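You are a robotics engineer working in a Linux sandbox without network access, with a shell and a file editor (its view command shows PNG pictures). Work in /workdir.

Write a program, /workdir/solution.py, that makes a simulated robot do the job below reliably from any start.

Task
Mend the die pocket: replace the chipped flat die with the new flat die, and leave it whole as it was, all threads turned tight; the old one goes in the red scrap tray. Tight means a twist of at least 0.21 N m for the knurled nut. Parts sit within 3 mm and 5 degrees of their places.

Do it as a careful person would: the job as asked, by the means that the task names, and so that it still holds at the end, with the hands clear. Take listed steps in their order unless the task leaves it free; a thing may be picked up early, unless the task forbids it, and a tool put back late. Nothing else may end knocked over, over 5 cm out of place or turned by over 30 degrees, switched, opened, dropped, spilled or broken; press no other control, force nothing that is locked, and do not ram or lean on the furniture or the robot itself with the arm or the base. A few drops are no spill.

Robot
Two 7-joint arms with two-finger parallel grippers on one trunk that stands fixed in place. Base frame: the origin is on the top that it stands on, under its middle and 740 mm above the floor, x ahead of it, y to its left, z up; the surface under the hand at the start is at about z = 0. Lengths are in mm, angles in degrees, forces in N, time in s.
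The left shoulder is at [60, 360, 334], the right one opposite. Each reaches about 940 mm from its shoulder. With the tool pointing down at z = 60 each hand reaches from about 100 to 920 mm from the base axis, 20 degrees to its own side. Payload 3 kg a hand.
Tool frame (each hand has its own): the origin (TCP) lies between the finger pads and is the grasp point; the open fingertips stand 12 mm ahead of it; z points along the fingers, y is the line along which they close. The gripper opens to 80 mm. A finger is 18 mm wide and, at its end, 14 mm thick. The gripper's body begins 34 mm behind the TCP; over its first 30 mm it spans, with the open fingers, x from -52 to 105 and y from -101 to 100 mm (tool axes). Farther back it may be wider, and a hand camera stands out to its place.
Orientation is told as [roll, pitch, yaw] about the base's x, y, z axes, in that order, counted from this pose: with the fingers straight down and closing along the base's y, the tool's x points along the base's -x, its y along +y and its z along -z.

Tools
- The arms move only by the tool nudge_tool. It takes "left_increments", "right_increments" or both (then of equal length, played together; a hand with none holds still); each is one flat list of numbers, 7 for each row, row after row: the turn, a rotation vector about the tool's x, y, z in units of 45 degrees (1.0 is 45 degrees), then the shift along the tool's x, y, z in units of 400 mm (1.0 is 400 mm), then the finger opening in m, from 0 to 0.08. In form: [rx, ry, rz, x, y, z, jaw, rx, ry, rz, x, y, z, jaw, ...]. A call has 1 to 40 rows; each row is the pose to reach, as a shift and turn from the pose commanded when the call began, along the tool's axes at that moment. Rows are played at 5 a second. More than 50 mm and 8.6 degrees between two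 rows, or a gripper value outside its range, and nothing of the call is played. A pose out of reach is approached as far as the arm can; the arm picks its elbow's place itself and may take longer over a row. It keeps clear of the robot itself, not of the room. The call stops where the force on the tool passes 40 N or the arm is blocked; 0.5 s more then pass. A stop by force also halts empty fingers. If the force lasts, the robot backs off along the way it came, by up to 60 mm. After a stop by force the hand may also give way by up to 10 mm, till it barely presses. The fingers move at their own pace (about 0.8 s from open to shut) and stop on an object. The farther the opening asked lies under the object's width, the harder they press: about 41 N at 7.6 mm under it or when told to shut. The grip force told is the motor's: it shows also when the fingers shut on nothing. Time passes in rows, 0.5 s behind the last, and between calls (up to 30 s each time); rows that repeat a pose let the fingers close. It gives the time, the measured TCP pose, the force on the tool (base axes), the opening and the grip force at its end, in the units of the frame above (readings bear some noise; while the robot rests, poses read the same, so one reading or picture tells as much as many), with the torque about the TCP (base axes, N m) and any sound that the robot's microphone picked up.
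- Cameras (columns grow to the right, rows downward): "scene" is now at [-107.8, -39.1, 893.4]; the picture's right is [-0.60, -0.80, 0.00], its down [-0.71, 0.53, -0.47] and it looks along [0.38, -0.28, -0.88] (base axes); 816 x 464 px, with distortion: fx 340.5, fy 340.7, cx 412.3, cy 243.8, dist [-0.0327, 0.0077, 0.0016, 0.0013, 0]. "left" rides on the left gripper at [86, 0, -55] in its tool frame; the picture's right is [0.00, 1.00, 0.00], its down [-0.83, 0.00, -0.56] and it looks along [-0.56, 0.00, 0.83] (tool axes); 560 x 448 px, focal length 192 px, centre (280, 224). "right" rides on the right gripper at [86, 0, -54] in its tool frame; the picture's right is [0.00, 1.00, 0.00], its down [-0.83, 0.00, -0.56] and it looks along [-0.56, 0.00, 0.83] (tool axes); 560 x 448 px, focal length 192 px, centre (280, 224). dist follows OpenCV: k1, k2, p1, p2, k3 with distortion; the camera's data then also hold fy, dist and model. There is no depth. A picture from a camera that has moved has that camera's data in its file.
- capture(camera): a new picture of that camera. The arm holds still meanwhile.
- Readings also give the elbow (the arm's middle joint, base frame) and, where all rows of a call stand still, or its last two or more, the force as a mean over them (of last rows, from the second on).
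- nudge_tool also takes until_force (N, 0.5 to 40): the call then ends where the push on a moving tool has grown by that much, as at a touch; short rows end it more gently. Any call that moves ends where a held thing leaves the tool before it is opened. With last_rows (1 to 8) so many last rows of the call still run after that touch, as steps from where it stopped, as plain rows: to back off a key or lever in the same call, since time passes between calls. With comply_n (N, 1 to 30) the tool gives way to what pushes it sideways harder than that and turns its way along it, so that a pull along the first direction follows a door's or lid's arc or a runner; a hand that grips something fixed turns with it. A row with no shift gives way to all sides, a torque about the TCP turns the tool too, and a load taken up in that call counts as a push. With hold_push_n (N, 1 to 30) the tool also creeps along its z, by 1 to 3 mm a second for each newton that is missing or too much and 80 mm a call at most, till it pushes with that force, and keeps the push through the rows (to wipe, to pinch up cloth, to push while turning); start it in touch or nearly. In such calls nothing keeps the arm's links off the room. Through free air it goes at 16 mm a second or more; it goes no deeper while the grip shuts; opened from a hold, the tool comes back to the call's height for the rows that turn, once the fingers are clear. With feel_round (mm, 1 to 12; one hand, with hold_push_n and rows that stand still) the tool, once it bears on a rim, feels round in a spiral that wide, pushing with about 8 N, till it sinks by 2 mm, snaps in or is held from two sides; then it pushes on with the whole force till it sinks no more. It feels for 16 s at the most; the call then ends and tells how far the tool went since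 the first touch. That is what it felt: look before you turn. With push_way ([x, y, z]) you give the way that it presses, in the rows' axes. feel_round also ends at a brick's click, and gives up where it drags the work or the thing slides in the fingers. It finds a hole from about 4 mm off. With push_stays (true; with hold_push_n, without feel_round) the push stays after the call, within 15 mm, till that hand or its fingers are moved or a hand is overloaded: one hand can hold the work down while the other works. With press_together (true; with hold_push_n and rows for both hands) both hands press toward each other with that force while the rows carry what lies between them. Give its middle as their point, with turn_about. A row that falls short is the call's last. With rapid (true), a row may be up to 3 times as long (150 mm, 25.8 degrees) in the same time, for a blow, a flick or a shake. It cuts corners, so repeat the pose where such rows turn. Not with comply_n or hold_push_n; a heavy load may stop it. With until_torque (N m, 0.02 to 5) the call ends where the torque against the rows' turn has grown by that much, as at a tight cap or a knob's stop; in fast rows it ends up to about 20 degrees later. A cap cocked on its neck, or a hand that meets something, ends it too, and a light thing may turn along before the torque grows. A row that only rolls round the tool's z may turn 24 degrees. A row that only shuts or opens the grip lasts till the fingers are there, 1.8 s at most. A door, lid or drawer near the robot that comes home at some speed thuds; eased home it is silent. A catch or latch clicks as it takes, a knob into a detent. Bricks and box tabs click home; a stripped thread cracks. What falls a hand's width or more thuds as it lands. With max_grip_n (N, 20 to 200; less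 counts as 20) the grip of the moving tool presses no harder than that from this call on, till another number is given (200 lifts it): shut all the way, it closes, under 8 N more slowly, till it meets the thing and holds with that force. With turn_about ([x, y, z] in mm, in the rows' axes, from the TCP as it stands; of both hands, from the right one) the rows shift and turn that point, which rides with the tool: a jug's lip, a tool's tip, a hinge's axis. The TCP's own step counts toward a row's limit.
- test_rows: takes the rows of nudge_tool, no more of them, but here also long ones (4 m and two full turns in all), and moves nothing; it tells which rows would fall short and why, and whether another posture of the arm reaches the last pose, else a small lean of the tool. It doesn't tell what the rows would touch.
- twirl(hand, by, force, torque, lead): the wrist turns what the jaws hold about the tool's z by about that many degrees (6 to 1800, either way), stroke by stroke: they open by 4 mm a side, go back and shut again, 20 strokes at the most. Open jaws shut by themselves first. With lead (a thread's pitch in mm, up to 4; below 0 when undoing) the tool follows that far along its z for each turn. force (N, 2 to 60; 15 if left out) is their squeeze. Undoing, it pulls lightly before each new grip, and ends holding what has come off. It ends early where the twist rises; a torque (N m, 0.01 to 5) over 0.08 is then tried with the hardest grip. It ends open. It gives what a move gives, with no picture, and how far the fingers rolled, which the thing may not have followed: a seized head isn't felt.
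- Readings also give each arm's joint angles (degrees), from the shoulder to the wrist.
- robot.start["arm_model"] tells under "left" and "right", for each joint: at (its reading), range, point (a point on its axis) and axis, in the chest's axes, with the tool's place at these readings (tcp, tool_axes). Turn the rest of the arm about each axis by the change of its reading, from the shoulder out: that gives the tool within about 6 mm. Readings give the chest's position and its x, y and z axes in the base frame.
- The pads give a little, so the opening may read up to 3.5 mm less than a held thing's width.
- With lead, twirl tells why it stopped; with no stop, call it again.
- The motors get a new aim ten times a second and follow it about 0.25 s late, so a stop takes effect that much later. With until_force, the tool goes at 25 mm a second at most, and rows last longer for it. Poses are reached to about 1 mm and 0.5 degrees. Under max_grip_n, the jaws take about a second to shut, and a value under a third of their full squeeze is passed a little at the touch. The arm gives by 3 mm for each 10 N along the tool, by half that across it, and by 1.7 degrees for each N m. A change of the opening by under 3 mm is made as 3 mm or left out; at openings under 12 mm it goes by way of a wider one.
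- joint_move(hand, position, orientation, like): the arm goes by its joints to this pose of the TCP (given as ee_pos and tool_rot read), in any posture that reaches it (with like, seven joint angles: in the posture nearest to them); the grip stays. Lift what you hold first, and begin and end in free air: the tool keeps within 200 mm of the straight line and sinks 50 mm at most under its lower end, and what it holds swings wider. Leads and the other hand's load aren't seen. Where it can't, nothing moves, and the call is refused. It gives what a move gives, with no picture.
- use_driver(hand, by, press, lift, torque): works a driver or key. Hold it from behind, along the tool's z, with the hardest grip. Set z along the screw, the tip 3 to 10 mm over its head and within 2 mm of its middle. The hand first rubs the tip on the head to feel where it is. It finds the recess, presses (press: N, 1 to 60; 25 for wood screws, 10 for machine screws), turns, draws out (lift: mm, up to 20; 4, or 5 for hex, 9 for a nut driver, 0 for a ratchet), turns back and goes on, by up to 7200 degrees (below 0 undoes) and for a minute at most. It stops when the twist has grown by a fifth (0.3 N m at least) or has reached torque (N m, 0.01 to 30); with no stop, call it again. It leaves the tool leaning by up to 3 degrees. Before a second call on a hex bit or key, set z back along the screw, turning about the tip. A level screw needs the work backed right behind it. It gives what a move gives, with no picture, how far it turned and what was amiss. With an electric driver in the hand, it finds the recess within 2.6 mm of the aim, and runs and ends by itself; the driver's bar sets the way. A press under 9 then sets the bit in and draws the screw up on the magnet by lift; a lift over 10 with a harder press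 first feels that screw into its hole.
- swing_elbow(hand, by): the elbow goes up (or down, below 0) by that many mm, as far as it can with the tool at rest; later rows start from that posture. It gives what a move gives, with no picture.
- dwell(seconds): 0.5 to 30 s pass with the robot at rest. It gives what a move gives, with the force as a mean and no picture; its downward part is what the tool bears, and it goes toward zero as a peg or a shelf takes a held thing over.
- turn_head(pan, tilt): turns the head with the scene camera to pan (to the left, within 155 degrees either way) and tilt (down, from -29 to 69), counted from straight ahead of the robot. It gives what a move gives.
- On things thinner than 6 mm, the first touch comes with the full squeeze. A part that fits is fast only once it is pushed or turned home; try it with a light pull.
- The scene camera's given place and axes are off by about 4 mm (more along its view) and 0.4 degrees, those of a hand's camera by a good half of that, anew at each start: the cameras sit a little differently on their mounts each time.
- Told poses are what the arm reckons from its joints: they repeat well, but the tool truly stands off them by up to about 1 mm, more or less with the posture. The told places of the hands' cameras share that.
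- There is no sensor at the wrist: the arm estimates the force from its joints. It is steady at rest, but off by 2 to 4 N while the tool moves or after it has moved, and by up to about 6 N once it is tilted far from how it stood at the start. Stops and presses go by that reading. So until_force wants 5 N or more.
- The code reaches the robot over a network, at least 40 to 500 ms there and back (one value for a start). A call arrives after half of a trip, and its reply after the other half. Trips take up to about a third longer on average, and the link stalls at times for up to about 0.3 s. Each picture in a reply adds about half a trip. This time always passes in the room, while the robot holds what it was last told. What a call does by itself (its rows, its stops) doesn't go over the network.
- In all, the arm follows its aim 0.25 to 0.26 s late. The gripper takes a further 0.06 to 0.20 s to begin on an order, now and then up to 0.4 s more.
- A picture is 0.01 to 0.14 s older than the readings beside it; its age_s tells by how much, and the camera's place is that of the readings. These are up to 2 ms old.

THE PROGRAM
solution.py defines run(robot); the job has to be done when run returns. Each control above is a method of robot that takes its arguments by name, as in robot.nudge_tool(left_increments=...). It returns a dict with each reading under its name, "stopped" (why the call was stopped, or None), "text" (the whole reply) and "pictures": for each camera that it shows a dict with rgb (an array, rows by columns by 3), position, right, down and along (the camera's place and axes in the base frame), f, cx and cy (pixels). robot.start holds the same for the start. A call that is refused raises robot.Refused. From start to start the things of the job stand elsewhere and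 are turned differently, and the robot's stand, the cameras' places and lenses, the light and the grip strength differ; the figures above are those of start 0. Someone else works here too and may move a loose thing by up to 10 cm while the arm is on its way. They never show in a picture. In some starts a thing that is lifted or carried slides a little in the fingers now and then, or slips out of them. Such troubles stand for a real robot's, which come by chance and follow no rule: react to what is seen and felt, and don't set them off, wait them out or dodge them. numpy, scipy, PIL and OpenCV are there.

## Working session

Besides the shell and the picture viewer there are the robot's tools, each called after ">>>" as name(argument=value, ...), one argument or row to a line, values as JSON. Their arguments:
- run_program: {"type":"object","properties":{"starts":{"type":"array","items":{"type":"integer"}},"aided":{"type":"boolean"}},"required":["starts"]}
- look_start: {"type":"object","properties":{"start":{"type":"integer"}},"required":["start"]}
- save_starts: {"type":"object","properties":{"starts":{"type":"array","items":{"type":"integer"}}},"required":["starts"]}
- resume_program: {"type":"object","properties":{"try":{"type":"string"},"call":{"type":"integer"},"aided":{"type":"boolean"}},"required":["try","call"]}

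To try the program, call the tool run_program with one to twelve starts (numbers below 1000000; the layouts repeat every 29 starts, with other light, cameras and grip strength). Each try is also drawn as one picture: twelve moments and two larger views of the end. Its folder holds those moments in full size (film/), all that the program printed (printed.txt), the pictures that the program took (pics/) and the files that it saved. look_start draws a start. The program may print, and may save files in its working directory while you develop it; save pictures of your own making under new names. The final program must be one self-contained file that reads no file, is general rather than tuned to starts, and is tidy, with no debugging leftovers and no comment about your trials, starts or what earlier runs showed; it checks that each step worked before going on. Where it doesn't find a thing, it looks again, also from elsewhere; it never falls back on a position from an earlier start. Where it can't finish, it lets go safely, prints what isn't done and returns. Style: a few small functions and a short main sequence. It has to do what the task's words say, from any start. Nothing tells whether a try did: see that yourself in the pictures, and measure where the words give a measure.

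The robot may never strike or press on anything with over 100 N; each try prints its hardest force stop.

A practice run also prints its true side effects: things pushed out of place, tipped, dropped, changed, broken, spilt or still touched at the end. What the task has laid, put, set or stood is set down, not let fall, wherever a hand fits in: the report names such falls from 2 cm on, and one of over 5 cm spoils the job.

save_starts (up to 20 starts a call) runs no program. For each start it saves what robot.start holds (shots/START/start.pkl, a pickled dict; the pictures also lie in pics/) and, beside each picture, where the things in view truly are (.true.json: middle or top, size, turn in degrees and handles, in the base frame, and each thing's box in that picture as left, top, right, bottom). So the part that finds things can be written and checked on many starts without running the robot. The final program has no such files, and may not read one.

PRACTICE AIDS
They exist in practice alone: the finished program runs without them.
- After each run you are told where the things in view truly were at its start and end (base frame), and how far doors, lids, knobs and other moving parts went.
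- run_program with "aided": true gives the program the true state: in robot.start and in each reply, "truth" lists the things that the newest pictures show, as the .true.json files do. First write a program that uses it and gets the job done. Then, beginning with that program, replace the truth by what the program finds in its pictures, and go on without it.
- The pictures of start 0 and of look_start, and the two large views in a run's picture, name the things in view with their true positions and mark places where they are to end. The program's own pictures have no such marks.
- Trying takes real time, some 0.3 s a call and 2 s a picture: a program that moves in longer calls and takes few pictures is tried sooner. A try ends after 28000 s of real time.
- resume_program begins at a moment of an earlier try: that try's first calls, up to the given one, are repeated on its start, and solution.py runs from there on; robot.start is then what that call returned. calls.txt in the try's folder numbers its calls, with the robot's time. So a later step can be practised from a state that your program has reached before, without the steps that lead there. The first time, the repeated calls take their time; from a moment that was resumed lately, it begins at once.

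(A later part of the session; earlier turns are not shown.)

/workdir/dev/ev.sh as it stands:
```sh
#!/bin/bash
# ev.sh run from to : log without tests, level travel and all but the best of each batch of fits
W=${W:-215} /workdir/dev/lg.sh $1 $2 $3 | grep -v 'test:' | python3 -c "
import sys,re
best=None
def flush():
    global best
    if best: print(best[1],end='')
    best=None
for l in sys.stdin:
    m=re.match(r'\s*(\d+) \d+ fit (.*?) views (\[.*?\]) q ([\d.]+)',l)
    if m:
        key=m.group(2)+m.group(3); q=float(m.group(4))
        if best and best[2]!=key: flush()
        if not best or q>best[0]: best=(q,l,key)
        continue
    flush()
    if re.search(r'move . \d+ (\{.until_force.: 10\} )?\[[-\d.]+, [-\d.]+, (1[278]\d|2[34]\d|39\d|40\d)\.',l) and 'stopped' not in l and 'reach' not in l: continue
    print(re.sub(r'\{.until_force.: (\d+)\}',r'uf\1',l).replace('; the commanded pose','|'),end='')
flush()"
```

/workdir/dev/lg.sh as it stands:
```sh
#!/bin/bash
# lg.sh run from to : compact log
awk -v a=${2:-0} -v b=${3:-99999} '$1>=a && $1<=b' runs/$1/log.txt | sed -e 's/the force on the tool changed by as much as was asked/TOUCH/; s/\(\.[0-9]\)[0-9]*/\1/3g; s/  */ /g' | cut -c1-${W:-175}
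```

>>> run_program(
  starts=[203,204,205,206,207,208,209,210,211,212,213,214],
  aided=true,
)

```text
start 203: the program ran to its end; ended at 1103 s after 561 calls; force stops 0; side effects: none; picture: runs/042_start203/film.png
truly, at the start (base frame, mm): die pocket middle [224.0, -115.0, 37.0], turned -142.0 degrees; flat die middle [226.0, -327.0, 17.0], turned -12.0 degrees; die clamp middle [260.0, -108.0, 56.0], turned -142.0 degrees; die clamp middle [208.0, -149.0, 56.0], turned -142.0 degrees; knurled nut middle [259.0, -107.0, 70.0], turned -142.0 degrees; knurled nut middle [208.0, -148.0, 70.0], turned -142.0 degrees; chipped flat die middle [220.0, -110.0, 33.0], turned -142.0 degrees; red scrap tray top [400.0, 80.0, 4.0], turned -90.0 degrees; leaflet middle [642.0, -68.0, 133.0], turned -95.0 degrees; scrap tray middle [400.0, 80.0, 15.0], turned -90.0 degrees; job card middle [660.0, 270.0, 0.0], turned -103.0 degrees
truly, at the end (base frame, mm): die pocket middle [222.0, -111.0, 37.0], turned -143.0 degrees; flat die middle [218.0, -106.0, 33.0], turned -143.0 degrees; die clamp middle [258.0, -105.0, 56.0], turned -143.0 degrees; die clamp middle [206.0, -145.0, 56.0], turned -142.0 degrees; knurled nut middle [258.0, -104.0, 70.0], turned 126.0 degrees; knurled nut middle [205.0, -143.0, 70.0], turned 118.0 degrees; chipped flat die middle [402.0, 81.0, 21.0], turned -90.0 degrees; red scrap tray top [400.0, 80.0, 4.0], turned -90.0 degrees
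[555] The die pocket is mended.
calls 561 views 80 tests 132 clock 1103 wall 631 cpu 28

start 204: the program ran to its end; ended at 913 s after 499 calls; force stops 0; side effects: none; picture: runs/042_start204/film.png
truly, at the start (base frame, mm): die pocket middle [317.0, -166.0, 37.0], turned -62.0 degrees; flat die middle [178.0, -145.0, 17.0], turned -66.0 degrees; die clamp middle [317.0, -129.0, 56.0], turned -62.0 degrees; die clamp middle [348.0, -187.0, 56.0], turned -62.0 degrees; knurled nut middle [316.0, -129.0, 70.0], turned -62.0 degrees; knurled nut middle [347.0, -188.0, 70.0], turned -62.0 degrees; chipped flat die middle [312.0, -169.0, 33.0], turned -62.0 degrees; red scrap tray top [350.0, 80.0, 4.0], turned -90.0 degrees; leaflet middle [551.0, -181.0, 133.0], turned -97.0 degrees; job card middle [610.0, 270.0, 0.0], turned -103.0 degrees; scrap tray middle [350.0, 80.0, 15.0], turned -90.0 degrees
truly, at the end (base frame, mm): die pocket middle [313.0, -161.0, 37.0], turned -64.0 degrees; flat die middle [307.0, -164.0, 33.0], turned -64.0 degrees; die clamp middle [314.0, -124.0, 56.0], turned -63.0 degrees; die clamp middle [343.0, -183.0, 56.0], turned -64.0 degrees; knurled nut middle [313.0, -124.0, 70.0], turned -138.0 degrees; knurled nut middle [341.0, -183.0, 70.0], turned -154.0 degrees; chipped flat die middle [352.0, 80.0, 21.0], turned -90.0 degrees; red scrap tray top [350.0, 80.0, 4.0], turned -90.0 degrees
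[493] The die pocket is mended.
calls 499 views 75 tests 89 clock 913 wall 571 cpu 29

start 205: the program ran to its end; ended at 881 s after 510 calls; force stops 0; side effects: none; picture: runs/042_start205/film.png
truly, at the start (base frame, mm): die pocket middle [318.0, -126.0, 37.0], turned -40.0 degrees; flat die middle [320.0, -303.0, 17.0], turned 129.0 degrees; die clamp middle [304.0, -92.0, 56.0], turned -40.0 degrees; die clamp middle [355.0, -134.0, 56.0], turned -40.0 degrees; knurled nut middle [303.0, -93.0, 70.0], turned -40.0 degrees; knurled nut middle [354.0, -135.0, 70.0], turned -40.0 degrees; chipped flat die middle [315.0, -131.0, 33.0], turned -40.0 degrees; red scrap tray top [400.0, 130.0, 4.0], turned -90.0 degrees; leaflet middle [631.0, -172.0, 133.0], turned -94.0 degrees; scrap tray middle [400.0, 130.0, 15.0], turned -90.0 degrees
truly, at the end (base frame, mm): die pocket middle [318.0, -126.0, 37.0], turned -42.0 degrees; flat die middle [313.0, -131.0, 33.0], turned -42.0 degrees; die clamp middle [304.0, -92.0, 56.0], turned -42.0 degrees; die clamp middle [353.0, -135.0, 56.0], turned -42.0 degrees; knurled nut middle [304.0, -92.0, 70.0], turned -154.0 degrees; knurled nut middle [353.0, -136.0, 70.0], turned -168.0 degrees; chipped flat die middle [400.0, 130.0, 21.0], turned -90.0 degrees; red scrap tray top [400.0, 130.0, 4.0], turned -90.0 degrees
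[500] The die pocket is mended.
calls 510 views 76 tests 92 clock 880 wall 546 cpu 26

start 206: the program ran to its end; ended at 869 s after 552 calls; force stops 1, the hardest at 40 N; side effects: none; picture: runs/042_start206/film.png
truly, at the start (base frame, mm): die pocket middle [356.0, -151.0, 37.0], turned -38.0 degrees; flat die middle [150.0, -94.0, 17.0], turned 87.0 degrees; die clamp middle [340.0, -117.0, 56.0], turned -38.0 degrees; die clamp middle [392.0, -158.0, 56.0], turned -38.0 degrees; knurled nut middle [340.0, -118.0, 70.0], turned -38.0 degrees; knurled nut middle [392.0, -159.0, 70.0], turned -38.0 degrees; chipped flat die middle [352.0, -156.0, 33.0], turned -38.0 degrees; red scrap tray top [350.0, 130.0, 4.0], turned -90.0 degrees; leaflet middle [561.0, -67.0, 133.0], turned -91.0 degrees; job card middle [610.0, 320.0, 0.0], turned -103.0 degrees; scrap tray middle [350.0, 130.0, 15.0], turned -90.0 degrees; leaflet middle [891.0, -120.0, 133.0], turned 90.0 degrees
truly, at the end (base frame, mm): die pocket middle [350.0, -151.0, 37.0], turned -36.0 degrees; flat die middle [347.0, -157.0, 33.0], turned -37.0 degrees; die clamp middle [334.0, -118.0, 56.0], turned -38.0 degrees; die clamp middle [387.0, -158.0, 56.0], turned -36.0 degrees; knurled nut middle [333.0, -119.0, 70.0], turned -165.0 degrees; knurled nut middle [386.0, -158.0, 70.0], turned -167.0 degrees; chipped flat die middle [350.0, 130.0, 21.0], turned -90.0 degrees; red scrap tray top [350.0, 130.0, 4.0], turned -90.0 degrees
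[429] Trying again: stopped in row 3 (right hand): the force on the tool passed its limit at 40 N (the readings are from after the stop); the commanded pose is now the measured one.
[542] The die pocket is mended.
calls 552 views 79 tests 128 clock 869 wall 569 cpu 28

start 207: the program ran to its end; ended at 880 s after 496 calls; force stops 0; side effects: none; picture: runs/042_start207/film.png
truly, at the start (base frame, mm): die pocket middle [167.0, -51.0, 37.0], turned -137.0 degrees; flat die middle [159.0, -226.0, 17.0], turned -85.0 degrees; die clamp middle [202.0, -40.0, 56.0], turned -137.0 degrees; die clamp middle [154.0, -86.0, 56.0], turned -137.0 degrees; knurled nut middle [202.0, -40.0, 70.0], turned -137.0 degrees; knurled nut middle [154.0, -85.0, 70.0], turned -137.0 degrees; chipped flat die middle [162.0, -46.0, 33.0], turned -137.0 degrees; red scrap tray top [350.0, 180.0, 4.0], turned -90.0 degrees; leaflet middle [533.0, -59.0, 133.0], turned -86.0 degrees; job card middle [610.0, 370.0, 0.0], turned -103.0 degrees; scrap tray middle [350.0, 180.0, 15.0], turned -90.0 degrees; leaflet middle [891.0, -70.0, 133.0], turned 90.0 degrees
truly, at the end (base frame, mm): die pocket middle [166.0, -50.0, 37.0], turned -138.0 degrees; flat die middle [162.0, -45.0, 33.0], turned -138.0 degrees; die clamp middle [202.0, -41.0, 56.0], turned -138.0 degrees; die clamp middle [153.0, -85.0, 56.0], turned -137.0 degrees; knurled nut middle [201.0, -40.0, 70.0], turned 127.0 degrees; knurled nut middle [152.0, -84.0, 70.0], turned 154.0 degrees; chipped flat die middle [352.0, 179.0, 21.0], turned -90.0 degrees; red scrap tray top [350.0, 180.0, 4.0], turned -90.0 degrees
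[490] The die pocket is mended.
calls 496 views 76 tests 101 clock 880 wall 534 cpu 26

start 208: the program ran to its end; ended at 945 s after 1645 calls; force stops 0; side effects: none; picture: runs/042_start208/film.png
truly, at the start (base frame, mm): die pocket middle [330.0, -93.0, 37.0], turned 132.0 degrees; flat die middle [264.0, 75.0, 17.0], turned 102.0 degrees; die clamp middle [340.0, -129.0, 56.0], turned 132.0 degrees; die clamp middle [296.0, -80.0, 56.0], turned 132.0 degrees; knurled nut middle [340.0, -128.0, 70.0], turned 132.0 degrees; knurled nut middle [296.0, -79.0, 70.0], turned 132.0 degrees; chipped flat die middle [335.0, -89.0, 33.0], turned 132.0 degrees; red scrap tray top [114.0, -132.0, 4.0], turned -75.0 degrees
truly, at the end (base frame, mm): die pocket middle [330.0, -93.0, 37.0], turned 132.0 degrees; flat die middle [431.0, 29.0, 45.0], turned -30.0 degrees; die clamp middle [160.0, 89.0, 6.0], turned -180.0 degrees; die clamp middle [370.0, 240.0, 6.0], turned 150.0 degrees; knurled nut middle [340.0, 120.0, 8.0], turned 64.0 degrees; knurled nut middle [400.0, -301.0, 8.0], turned -29.0 degrees; chipped flat die middle [106.0, -109.0, 21.0], turned 104.0 degrees; red scrap tray top [114.0, -132.0, 4.0], turned -75.0 degrees; scrap tray middle [114.0, -132.0, 15.0], turned -75.0 degrees
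[521] Trying again: the hand does not get there.
[607] Trying again: the hand finds no way there.
[693] Trying again: the hand finds no way there.
[779] Trying again: the hand finds no way there.
[865] Trying again: the hand finds no way there.
[951] Trying again: the hand finds no way there.
[1037] Trying again: the hand finds no way there.
[1123] Trying again: the hand finds no way there.
[1209] Trying again: the hand finds no way there.
[1295] Trying again: the hand finds no way there.
[1381] Trying again: the hand finds no way there.
[1467] Trying again: the hand finds no way there.
[1467] Stopped: it failed again and again. Not done: put the new die in its place; put the clamp in its place; put the clamp in its place; screw a nut on tight; screw a nut on tight; leave the scrap tray in its place; check the whole pocket.
[1471] Trying again: the hand finds no way there.
[1477] Trying again: the hand finds no way there.
[1483] Trying again: the hand finds no way there.
[1489] Trying again: the hand finds no way there.
[1495] Trying again: the hand finds no way there.
[1501] Trying again: the hand finds no way there.
[1507] Trying again: the hand finds no way there.
[1513] Trying again: the hand finds no way there.
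[1519] Trying again: the hand finds no way there.
[1525] Trying again: the hand finds no way there.
[1531] Trying again: the hand finds no way there.
[1537] Trying again: the hand finds no way there.
[1543] Trying again: the hand finds no way there.
[1549] Trying again: the hand finds no way there.
[1555] Trying again: the hand finds no way there.
[1561] Trying again: the hand finds no way there.
[1567] Trying again: the hand finds no way there.
[1573] Trying again: the hand finds no way there.
[1579] Trying again: the hand finds no way there.
[1585] Trying again: the hand finds no way there.
[1591] Trying again: the hand finds no way there.
[1597] Trying again: the hand finds no way there.
[1603] Trying again: the hand finds no way there.
[1609] Trying again: the hand finds no way there.
[1615] Trying again: the hand finds no way there.
[1621] Trying again: the hand finds no way there.
[1627] Trying again: the hand finds no way there.
[1633] Trying again: the hand finds no way there.
[1639] Trying again: the hand finds no way there.
[1645] Trying again: the hand finds no way there.
calls 1645 views 92 tests 1189 clock 945 wall 643 cpu 56

start 209: the program ran to its end; ended at 853 s after 494 calls; force stops 0; side effects: none; picture: runs/042_start209/film.png
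truly, at the start (base frame, mm): die pocket middle [317.0, -73.0, 37.0], turned -40.0 degrees; flat die middle [448.0, -219.0, 17.0], turned -180.0 degrees; die clamp middle [303.0, -38.0, 56.0], turned -40.0 degrees; die clamp middle [353.0, -81.0, 56.0], turned -40.0 degrees; knurled nut middle [303.0, -39.0, 70.0], turned -40.0 degrees; knurled nut middle [353.0, -82.0, 70.0], turned -40.0 degrees; chipped flat die middle [313.0, -77.0, 33.0], turned -40.0 degrees; red scrap tray top [400.0, 180.0, 4.0], turned -90.0 degrees; leaflet middle [588.0, 39.0, 133.0], turned -96.0 degrees; job card middle [660.0, 370.0, 0.0], turned -103.0 degrees; scrap tray middle [400.0, 180.0, 15.0], turned -90.0 degrees; leaflet middle [941.0, -70.0, 133.0], turned 90.0 degrees
truly, at the end (base frame, mm): die pocket middle [318.0, -71.0, 37.0], turned -41.0 degrees; flat die middle [314.0, -76.0, 33.0], turned -41.0 degrees; die clamp middle [304.0, -37.0, 56.0], turned -40.0 degrees; die clamp middle [354.0, -80.0, 56.0], turned -41.0 degrees; knurled nut middle [304.0, -38.0, 70.0], turned -128.0 degrees; knurled nut middle [354.0, -81.0, 70.0], turned -139.0 degrees; chipped flat die middle [401.0, 181.0, 21.0], turned -90.0 degrees; red scrap tray top [400.0, 180.0, 4.0], turned -90.0 degrees
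[487] The die pocket is mended.
calls 494 views 74 tests 89 clock 853 wall 546 cpu 29

start 210: the program ran to its end; ended at 818 s after 491 calls; force stops 0; side effects: none; picture: runs/042_start210/film.png
truly, at the start (base frame, mm): die pocket middle [266.0, -118.0, 37.0], turned -128.0 degrees; flat die middle [66.0, -168.0, 17.0], turned 118.0 degrees; die clamp middle [300.0, -103.0, 56.0], turned -128.0 degrees; die clamp middle [260.0, -155.0, 56.0], turned -128.0 degrees; knurled nut middle [299.0, -102.0, 70.0], turned -128.0 degrees; knurled nut middle [259.0, -154.0, 70.0], turned -128.0 degrees; chipped flat die middle [261.0, -115.0, 33.0], turned -128.0 degrees; red scrap tray top [300.0, 130.0, 4.0], turned -90.0 degrees; leaflet middle [552.0, -33.0, 133.0], turned -89.0 degrees; leaflet middle [841.0, -120.0, 133.0], turned 90.0 degrees; job card middle [560.0, 320.0, 0.0], turned -103.0 degrees
truly, at the end (base frame, mm): die pocket middle [267.0, -116.0, 37.0], turned -129.0 degrees; flat die middle [262.0, -112.0, 33.0], turned -129.0 degrees; die clamp middle [301.0, -101.0, 56.0], turned -130.0 degrees; die clamp middle [259.0, -152.0, 56.0], turned -129.0 degrees; knurled nut middle [300.0, -101.0, 70.0], turned 150.0 degrees; knurled nut middle [258.0, -152.0, 70.0], turned 62.0 degrees; chipped flat die middle [302.0, 129.0, 21.0], turned -90.0 degrees; red scrap tray top [300.0, 130.0, 4.0], turned -90.0 degrees
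[485] The die pocket is mended.
calls 491 views 76 tests 91 clock 818 wall 528 cpu 24

start 211: the program ran to its end; ended at 920 s after 547 calls; force stops 0; side effects: none; picture: runs/042_start211/film.png
truly, at the start (base frame, mm): die pocket middle [237.0, -116.0, 37.0], turned -106.0 degrees; flat die middle [448.0, -421.0, 17.0], turned -17.0 degrees; die clamp middle [263.0, -89.0, 56.0], turned -106.0 degrees; die clamp middle [245.0, -152.0, 56.0], turned -106.0 degrees; knurled nut middle [262.0, -88.0, 70.0], turned -106.0 degrees; knurled nut middle [244.0, -152.0, 70.0], turned -106.0 degrees; chipped flat die middle [232.0, -114.0, 33.0], turned -106.0 degrees; red scrap tray top [400.0, 80.0, 4.0], turned -90.0 degrees; leaflet middle [643.0, -174.0, 133.0], turned -92.0 degrees; scrap tray middle [400.0, 80.0, 15.0], turned -90.0 degrees; job card middle [660.0, 270.0, 0.0], turned -103.0 degrees
truly, at the end (base frame, mm): die pocket middle [238.0, -114.0, 37.0], turned -107.0 degrees; flat die middle [231.0, -112.0, 33.0], turned -107.0 degrees; die clamp middle [263.0, -87.0, 56.0], turned -108.0 degrees; die clamp middle [244.0, -151.0, 56.0], turned -107.0 degrees; knurled nut middle [263.0, -87.0, 70.0], turned 174.0 degrees; knurled nut middle [243.0, -150.0, 70.0], turned 138.0 degrees; chipped flat die middle [402.0, 79.0, 21.0], turned -91.0 degrees; red scrap tray top [400.0, 80.0, 4.0], turned -90.0 degrees
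[540] The die pocket is mended.
calls 547 views 84 tests 110 clock 920 wall 566 cpu 32

start 212: the program ran to its end; ended at 1024 s after 591 calls; force stops 0; side effects: none; picture: runs/042_start212/film.png
truly, at the start (base frame, mm): die pocket middle [97.0, -150.0, 37.0], turned -72.0 degrees; flat die middle [409.0, -42.0, 17.0], turned -10.0 degrees; die clamp middle [103.0, -114.0, 56.0], turned -72.0 degrees; die clamp middle [123.0, -176.0, 56.0], turned -72.0 degrees; knurled nut middle [102.0, -114.0, 70.0], turned -72.0 degrees; knurled nut middle [122.0, -177.0, 70.0], turned -72.0 degrees; chipped flat die middle [91.0, -152.0, 33.0], turned -72.0 degrees; red scrap tray top [400.0, 180.0, 4.0], turned -90.0 degrees; leaflet middle [622.0, -110.0, 133.0], turned -94.0 degrees; scrap tray middle [400.0, 180.0, 15.0], turned -90.0 degrees; leaflet middle [941.0, -70.0, 133.0], turned 90.0 degrees
truly, at the end (base frame, mm): die pocket middle [98.0, -149.0, 37.0], turned -73.0 degrees; flat die middle [92.0, -151.0, 33.0], turned -73.0 degrees; die clamp middle [105.0, -112.0, 56.0], turned -74.0 degrees; die clamp middle [123.0, -175.0, 56.0], turned -73.0 degrees; knurled nut middle [104.0, -113.0, 70.0], turned -162.0 degrees; knurled nut middle [123.0, -176.0, 70.0], turned 146.0 degrees; chipped flat die middle [402.0, 181.0, 21.0], turned -90.0 degrees; red scrap tray top [400.0, 180.0, 4.0], turned -90.0 degrees
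[265] Trying again: the chipped die slipped out of the fingers.
[465] Trying again: the hand does not get there.
[582] The die pocket is mended.
calls 591 views 80 tests 138 clock 1024 wall 624 cpu 29

start 213: the program ran to its end; ended at 970 s after 535 calls; force stops 0; side effects: none; picture: runs/042_start213/film.png
truly, at the start (base frame, mm): die pocket middle [315.0, -106.0, 37.0], turned -98.0 degrees; flat die middle [262.0, -339.0, 17.0], turned 5.0 degrees; die clamp middle [337.0, -76.0, 56.0], turned -98.0 degrees; die clamp middle [328.0, -141.0, 56.0], turned -98.0 degrees; knurled nut middle [336.0, -76.0, 70.0], turned -98.0 degrees; knurled nut middle [327.0, -141.0, 70.0], turned -98.0 degrees; chipped flat die middle [310.0, -105.0, 33.0], turned -98.0 degrees; red scrap tray top [400.0, 80.0, 4.0], turned -90.0 degrees; leaflet middle [536.0, -263.0, 133.0], turned -90.0 degrees; job card middle [660.0, 270.0, 0.0], turned -103.0 degrees; scrap tray middle [400.0, 80.0, 15.0], turned -90.0 degrees
truly, at the end (base frame, mm): die pocket middle [315.0, -109.0, 37.0], turned -101.0 degrees; flat die middle [309.0, -108.0, 33.0], turned -101.0 degrees; die clamp middle [338.0, -80.0, 56.0], turned -100.0 degrees; die clamp middle [326.0, -145.0, 56.0], turned -100.0 degrees; knurled nut middle [337.0, -80.0, 70.0], turned 147.0 degrees; knurled nut middle [325.0, -145.0, 70.0], turned 131.0 degrees; chipped flat die middle [400.0, 81.0, 21.0], turned -90.0 degrees; red scrap tray top [400.0, 80.0, 4.0], turned -90.0 degrees
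[525] The die pocket is mended.
calls 535 views 80 tests 101 clock 970 wall 587 cpu 31

start 214: the program ran to its end; ended at 965 s after 534 calls; force stops 0; side effects: none; picture: runs/042_start214/film.png
truly, at the start (base frame, mm): die pocket middle [302.0, -134.0, 37.0], turned -75.0 degrees; flat die middle [146.0, -248.0, 17.0], turned -171.0 degrees; die clamp middle [310.0, -97.0, 56.0], turned -75.0 degrees; die clamp middle [326.0, -161.0, 56.0], turned -75.0 degrees; knurled nut middle [309.0, -98.0, 70.0], turned -75.0 degrees; knurled nut middle [326.0, -161.0, 70.0], turned -75.0 degrees; chipped flat die middle [296.0, -135.0, 33.0], turned -75.0 degrees; red scrap tray top [400.0, 180.0, 4.0], turned -90.0 degrees; leaflet middle [600.0, -98.0, 133.0], turned -92.0 degrees; job card middle [920.0, -510.0, 0.0], turned 77.0 degrees; job card middle [660.0, 370.0, 0.0], turned -103.0 degrees; scrap tray middle [400.0, 180.0, 15.0], turned -90.0 degrees; leaflet middle [941.0, -70.0, 133.0], turned 90.0 degrees
truly, at the end (base frame, mm): die pocket middle [301.0, -128.0, 37.0], turned -77.0 degrees; flat die middle [295.0, -130.0, 33.0], turned -77.0 degrees; die clamp middle [311.0, -93.0, 56.0], turned -77.0 degrees; die clamp middle [326.0, -156.0, 56.0], turned -77.0 degrees; knurled nut middle [310.0, -93.0, 70.0], turned -173.0 degrees; knurled nut middle [324.0, -157.0, 70.0], turned -159.0 degrees; chipped flat die middle [402.0, 181.0, 21.0], turned -90.0 degrees; red scrap tray top [400.0, 180.0, 4.0], turned -90.0 degrees
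[527] The die pocket is mended.
calls 534 views 80 tests 117 clock 965 wall 589 cpu 29
```

```bash
cd /workdir && W=215 dev/ev.sh 042_start208 255 610 | grep -v 'move . [0-9]* uf\|move . [12] \[' | head -70
```

```text
 261 399 fit chipped die views [42] q 0.54 (106.8 -116.6 61.1 | 104.5 1.9 0.6) moved [ 0.2 -0.4 -2.2] ERR [ 1.8 -5.6 -3.9] yaw 0.5 tilt 2 hold (8.2 -0.3 -25.2 | 0.4 -20.7 -0.1)
 261 399 fit scrap tray views [42] q 0.89 (112.5 -131.1 13.0 | -75.4 0.0 -0.0) moved [0.2 2.2 0. ] ERR [-1.5 0.9 -0. ] yaw -0.4 tilt 0 
 266 406 fit scrap tray views [43] q 0.79 (112.4 -130.8 13.0 | -75.2 0.0 -0.0) moved [-0.1 0.3 0. ] ERR [-1.6 1.2 -0. ] yaw -0.2 tilt 0 
 266 406 fit chipped die views [43] q 0.70 (105.9 -108.3 21.0 | 104.5 0.0 0.0) moved [-1.9 5.1 0. ] ERR [-0.1 0.7 -0. ] yaw 0.5 tilt 0 
 266 406 CHOOSE_GRIP new die die pocket
 268 406 APPROACH new die (263.5 74.3 30.0 | 102.2 0.0 0.0) 36.0
 273 413 fit new die views [44] q 0.74 (263.6 74.4 17.0 | 102.1 -0.0 180.0) moved [0. 0.1 0. ] ERR [-0.4 -0.6 -0. ] yaw 0.1 tilt 0 
 273 413 CHOOSE_GRIP new die die pocket
 275 413 APPROACH new die (262.8 78.3 30.0 | 102.1 45.0 0.0) 36.0
 280 421 fit new die views [45] q 0.90 (263.2 75.4 17.0 | 102.1 -0.0 -180.0) moved [-0.4 1.1 0. ] ERR [-0.8 0.4 0. ] yaw 0.1 tilt 0 
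 283 424 fit new die views [46] q 0.80 (263.4 75.1 17.0 | 102.3 -0.0 180.0) moved [ 0.2 -0.3 0. ] ERR [-0.6 0.1 0. ] yaw 0.3 tilt 0 
 283 424 LIFT new die 20.000000000000004
 286 428 fit new die views [47] q 0.90 (263.1 73.7 53.8 | 101.8 0.7 180.0) moved [ 0.2 -1.2 -4.9] ERR [ 0.1 -1.3 -5.2] yaw -0.2 tilt 0 hold (8.9 0.0 -16.5 | 0.3 -44.0 179.8)
 286 428 PUT new die die pocket
 292 437 fit new die views [48] q 0.82 (249.8 210.0 86.4 | -177.3 -86.2 177.2) moved [-0.1 -0.2 0.1] ERR [-5.2 0. -0.6] yaw -6.4 tilt 90 hold (9.0 0.2 -16.5 | 0.1 -41.2 179.8)
 297 444 fit new die views [49] q 0.72 (254.0 210.6 45.0 | 0.0 -90.0 0.0) moved [4. 0.6 0. ] ERR [1. 0.6 0. ] yaw -168.5 tilt 90 
 297 444 CHOOSE_GRIP new die die pocket
 307 444 APPROACH new die (254.0 210.6 66.0 | 0.0 -10.0 -0.0) 36.0
 313 458 fit new die views [50] q 0.63 (254.4 210.5 45.0 | 178.8 -90.0 0.0) moved [ 0.4 -0.1 0. ] ERR [1.4 0.5 0. ] yaw 10.3 tilt 90 
 313 458 CHOOSE_GRIP new die die pocket
 315 458 APPROACH new die (258.3 210.5 66.0 | 178.8 -35.0 -0.0) 36.0
 320 468 fit new die views [51] q 0.70 (254.3 210.8 45.0 | -0.7 -90.0 0.0) moved [-0. 0.3 0. ] ERR [1.3 0.8 0. ] yaw -169.2 tilt 90 
 320 468 CHOOSE_GRIP new die die pocket
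 328 468 APPROACH new die (254.3 210.8 66.0 | -0.7 -10.0 0.0) 36.0
 333 480 fit new die views [52] q 0.68 (254.1 210.1 45.0 | 179.0 -90.0 -0.0) moved [-0.3 -0.7 0. ] ERR [1.1 0.1 0. ] yaw -169.5 tilt 90 
 333 480 CHOOSE_GRIP new die die pocket
 335 480 APPROACH new die (258.1 210.0 66.0 | 179.0 -35.0 -0.0) 36.0
 340 490 fit new die views [53] q 0.58 (254.6 210.9 45.0 | -1.5 -90.0 0.0) moved [0.5 0.8 0. ] ERR [1.6 0.9 0. ] yaw -170.0 tilt 90 
 340 490 CHOOSE_GRIP new die die pocket
 354 490 APPROACH new die (254.6 210.9 66.0 | -1.5 -10.0 0.0) 36.0
 359 502 fit new die views [54] q 0.67 (254.4 210.5 45.0 | 179.2 -90.0 -0.0) moved [-0.3 -0.4 0. ] ERR [1.4 0.5 0. ] yaw -169.3 tilt 90 
 359 502 CHOOSE_GRIP new die die pocket
 361 502 APPROACH new die (254.4 210.5 66.0 | -0.8 55.0 0.0) 36.0
 366 510 fit new die views [55] q 0.85 (254.1 210.5 45.0 | 178.1 -90.0 -0.0) moved [-0.3 0. 0. ] ERR [1.1 0.5 0. ] yaw -170.4 tilt 90 
 369 513 fit new die views [56] q 0.62 (253.4 210.9 45.0 | -179.7 -90.0 -0.0) moved [-0.7 0.4 0. ] ERR [0.4 0.9 0. ] yaw -168.2 tilt 90 
 369 513 LIFT new die 20.000000000000004
 372 517 fit new die views [57] q 0.95 (251.7 209.7 84.9 | -4.7 -88.2 -175.3) moved [-1. -0.1 -2.1] ERR [-1.3 -0.3 -2.1] yaw -97.7 tilt 90 hold (17.1 -0.1 -14.8 | -179.6 -36.9 1.6)
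 372 517 PUT new die die pocket
 378 527 fit new die views [58] q 0.85 (400.6 -422.5 61.9 | -89.8 -0.9 1.5) moved [ 0.1 -3.5 0.7] ERR [ 0.6 -1.5 -0.1] yaw 0.2 tilt 0 hold (14.7 -0.2 -12.2 | -179.5 -36.1 1.3)
 383 534 fit new die views [59] q 0.77 (400.1 -417.8 17.0 | -89.7 0.0 0.0) moved [0.1 2.2 0. ] ERR [0.1 1.2 0. ] yaw 0.3 tilt 0 
 383 534 CHOOSE_GRIP new die die pocket
 385 534 APPROACH new die (400.1 -417.8 30.0 | 90.3 0.0 -0.0) 36.0
 390 541 fit new die views [60] q 0.83 (400.2 -418.0 17.0 | -89.9 -0.0 -180.0) moved [ 0.2 -0.2 0. ] ERR [0.2 1. 0. ] yaw 0.1 tilt 0 
 390 541 CHOOSE_GRIP new die die pocket
 392 541 APPROACH new die (400.2 -418.0 30.0 | 90.1 -35.0 -0.0) 36.0
 397 548 fit new die views [61] q 0.80 (400.1 -419.9 17.0 | -90.0 -0.0 -180.0) moved [-0.1 -1.9 0. ] ERR [ 0.1 -0.9 0. ] yaw 0.0 tilt 0 
 400 552 fit new die views [62] q 0.70 (399.1 -416.9 17.0 | -89.4 -0.0 -180.0) moved [-1. 3. 0.] ERR [-0.9 2.1 0. ] yaw 0.6 tilt 0 
 400 552 LIFT new die 20.0
 403 556 fit new die views [63] q 1.00 (399.4 -419.7 58.9 | -89.6 -0.4 179.9) moved [-0.2 -2.3 0.2] ERR [-0.6 0.3 -0.1] yaw 0.4 tilt 0 hold (-7.2 0.2 -10.7 | -179.5 -35.5 179.5)
 403 556 PUT new die die pocket
 411 568 fit new die views [64] q 0.72 (430.7 150.2 87.0 | 107.3 -88.9 42.9) moved [ 0.2 0.3 -0.2] ERR [-0.3 0.2 -0. ] yaw -16.7 tilt 90 hold (-7.1 -0.1 -10.9 | -179.1 -35.7 179.4)
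 416 575 fit new die views [65] q 0.70 (429.9 150.5 45.0 | 149.8 -90.0 0.0) moved [-0.1 0.5 0. ] ERR [-0.1 0.5 0. ] yaw -127.5 tilt 90 
 416 575 CHOOSE_GRIP new die die pocket
 418 575 APPROACH new die (433.3 148.5 66.0 | 149.8 -35.0 -0.0) 36.0
 423 582 fit new die views [66] q 0.81 (426.9 152.7 45.0 | -30.1 -90.0 0.0) moved [-3. 2.2 0. ] ERR [-3.1 2.7 0. ] yaw 52.6 tilt 90 
 423 582 CHOOSE_GRIP new die die pocket
 425 582 APPROACH new die (419.9 156.7 66.0 | -30.1 -35.0 -0.0) 36.0
 430 594 fit new die views [67] q 0.75 (428.8 150.6 45.0 | 148.6 -90.0 0.0) moved [ 2. -2.1 0. ] ERR [-1.2 0.6 0. ] yaw -128.7 tilt 90 
 430 594 CHOOSE_GRIP new die die pocket
 432 594 APPROACH new die (432.2 148.6 66.0 | 148.6 -35.0 0.0) 36.0
 437 603 fit new die views [68] q 0.77 (428.9 151.4 45.0 | -29.8 -90.0 -0.0) moved [0.1 0.8 0. ] ERR [-1.1 1.4 0. ] yaw -127.1 tilt 90 
 439 605 move r 4 [431.3, 149.3, 260.2] [0.2, -35.0, 148.0] F [-0.8, 0.4, -1.6] Mz -0.1 gap 36.0 0.0 J -16 69 85 100 -35 70 -75 
 440 608 move r 12 [290.0, 0.1, 260.2] [-0.4, 0.0, 102.5] F [-0.1, 1.9, 1.2] Mz -0.0 gap 36.0 0.0 J -53 39 113 144 -42 60 -14 
 441 613 JOINT_MOVE [83.3, -16.6, -25.8, 146.4, -9.6, 49.2, -37.5] 
 441 613 CHOOSE_GRIP new die die pocket
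 444 613 APPROACH new die (428.9 151.4 66.0 | 150.2 55.0 -0.0) 36.0
 446 619 move r 15 [428.9, 152.5, 260.1] [-0.1, 55.1, 150.2] F [3.5, 2.3, -1.6] Mz -0.5 gap 36.0 0.1 J 90 26 -26 104 -48 68 -59 
 448 625 fit new die views [69] q 0.72 (429.8 150.7 45.0 | -28.6 -90.0 0.0) moved [ 0.9 -0.7 0. ] ERR [-0.2 0.7 0. ] yaw 54.1 tilt 90 
 451 629 fit new die views [70] q 0.82 (429.9 150.6 45.0 | -28.8 -90.0 -0.0) moved [ 0.1 -0.1 0. ] ERR [-0.1 0.6 0. ] yaw -126.1 tilt 90 
 451 629 LIFT new die 20.000000000000004
```

```bash
cd /workdir && W=200 dev/ev.sh 042_start206 420 431 | head -20; W=230 dev/ev.sh 042_start212 458 467 | head
```

```text
 420 602 move r 8 [334.7, -120.5, 78.7] [-0.1, -0.2, 159.5] F [0.1, 0.7, -0.3] Mz 0.2 gap 40.5 0.1 J 7 6 31 162 -13 13 -110 
 421 605 move r 8 [334.2, -120.5, 78.1] [0.0, 0.0, 5.1] F [-3.0, 2.4, 0.2] Mz 0.0 gap 26.5 48.5 J 28 5 12 162 -5 13 40 
 422 607 move r 8 [334.5, -120.3, 78.6] [-0.1, -0.1, 160.1] F [-0.1, -0.8, -0.1] Mz 0.1 gap 40.5 0.1 J 6 6 32 162 -14 13 -109 
 423 620 twirl 120 [334.7, -120.7, 78.3] [0.1, -0.1, 130.9] the twist at the wrist rose to the torque asked for ['fingers rolled: 21.0', 'strokes: 2']
 424 622 move r 5 [334.7, -119.9, 77.2] [0.0, 0.0, 160.1] F [-0.5, 0.3, 0.4] Mz 0.1 gap 41.7 0.0 J 6 7 31 162 -15 13 -108 
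 425 623 move r 3 [334.6, -119.9, 77.0] [0.1, 0.0, 116.0] F [0.3, 1.4, -0.3] Mz 0.5 gap 26.9 48.1 J 13 6 25 162 -12 13 -66 
 426 625 move r 3 [334.4, -119.9, 76.7] [0.1, 0.0, 160.4] F [-0.2, 0.2, -0.5] Mz 0.2 gap 39.8 0.2 J 6 7 32 162 -16 13 -108 
 427 637 twirl 120 [334.0, -119.8, 76.4] [0.1, 0.0, 150.3] the twist at the wrist rose to the torque asked for ['fingers rolled: 2.0', 'strokes: 2']
 428 638 move r 2 [334.3, -120.0, 77.5] [0.1, 0.0, 160.2] F [-0.4, -0.4, -1.2] Mz 0.0 gap 39.8 0.0 J 6 7 32 162 -15 13 -108 
 429 640 move r 3 [334.0, -120.0, 77.7] [0.1, 0.0, 149.6] F [0.4, 0.6, 1.3] Mz 0.1 gap 26.5 47.5 J 7 6 31 162 -14 13 -98 stopped in row 3 (right hand): the force on the tool passed its limit at 40 N (
 429 640 PRINT Trying again: stopped in row 3 (right hand): the force on the tool passed its limit at 40 N (the readings are from after the stop)| is now the measured one.
 429 640 BACK_OFF nut
 430 641 move r 2 [334.0, -120.0, 77.7] [0.1, 0.0, 149.0] F [0.4, 0.3, 0.7] Mz 0.0 gap 34.5 0.1 J 7 6 30 162 -14 13 -98 
 465 800 move l 5 [136.8, -177.1, 126.6] [-0.2, 1.2, -146.7] F [-1.1, 0.6, 0.2] Mz 0.0 gap 27.0 45.0 J 102 19 -20 128 10 35 -71 left hand out of reach, approached as far as the arm can: row 5 (row 5: the arm would meet the other a
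 465 800 PRINT Trying again: the hand does not get there.
 465 800 BACK_OFF nut
 466 800 PUT nut die pocket
```

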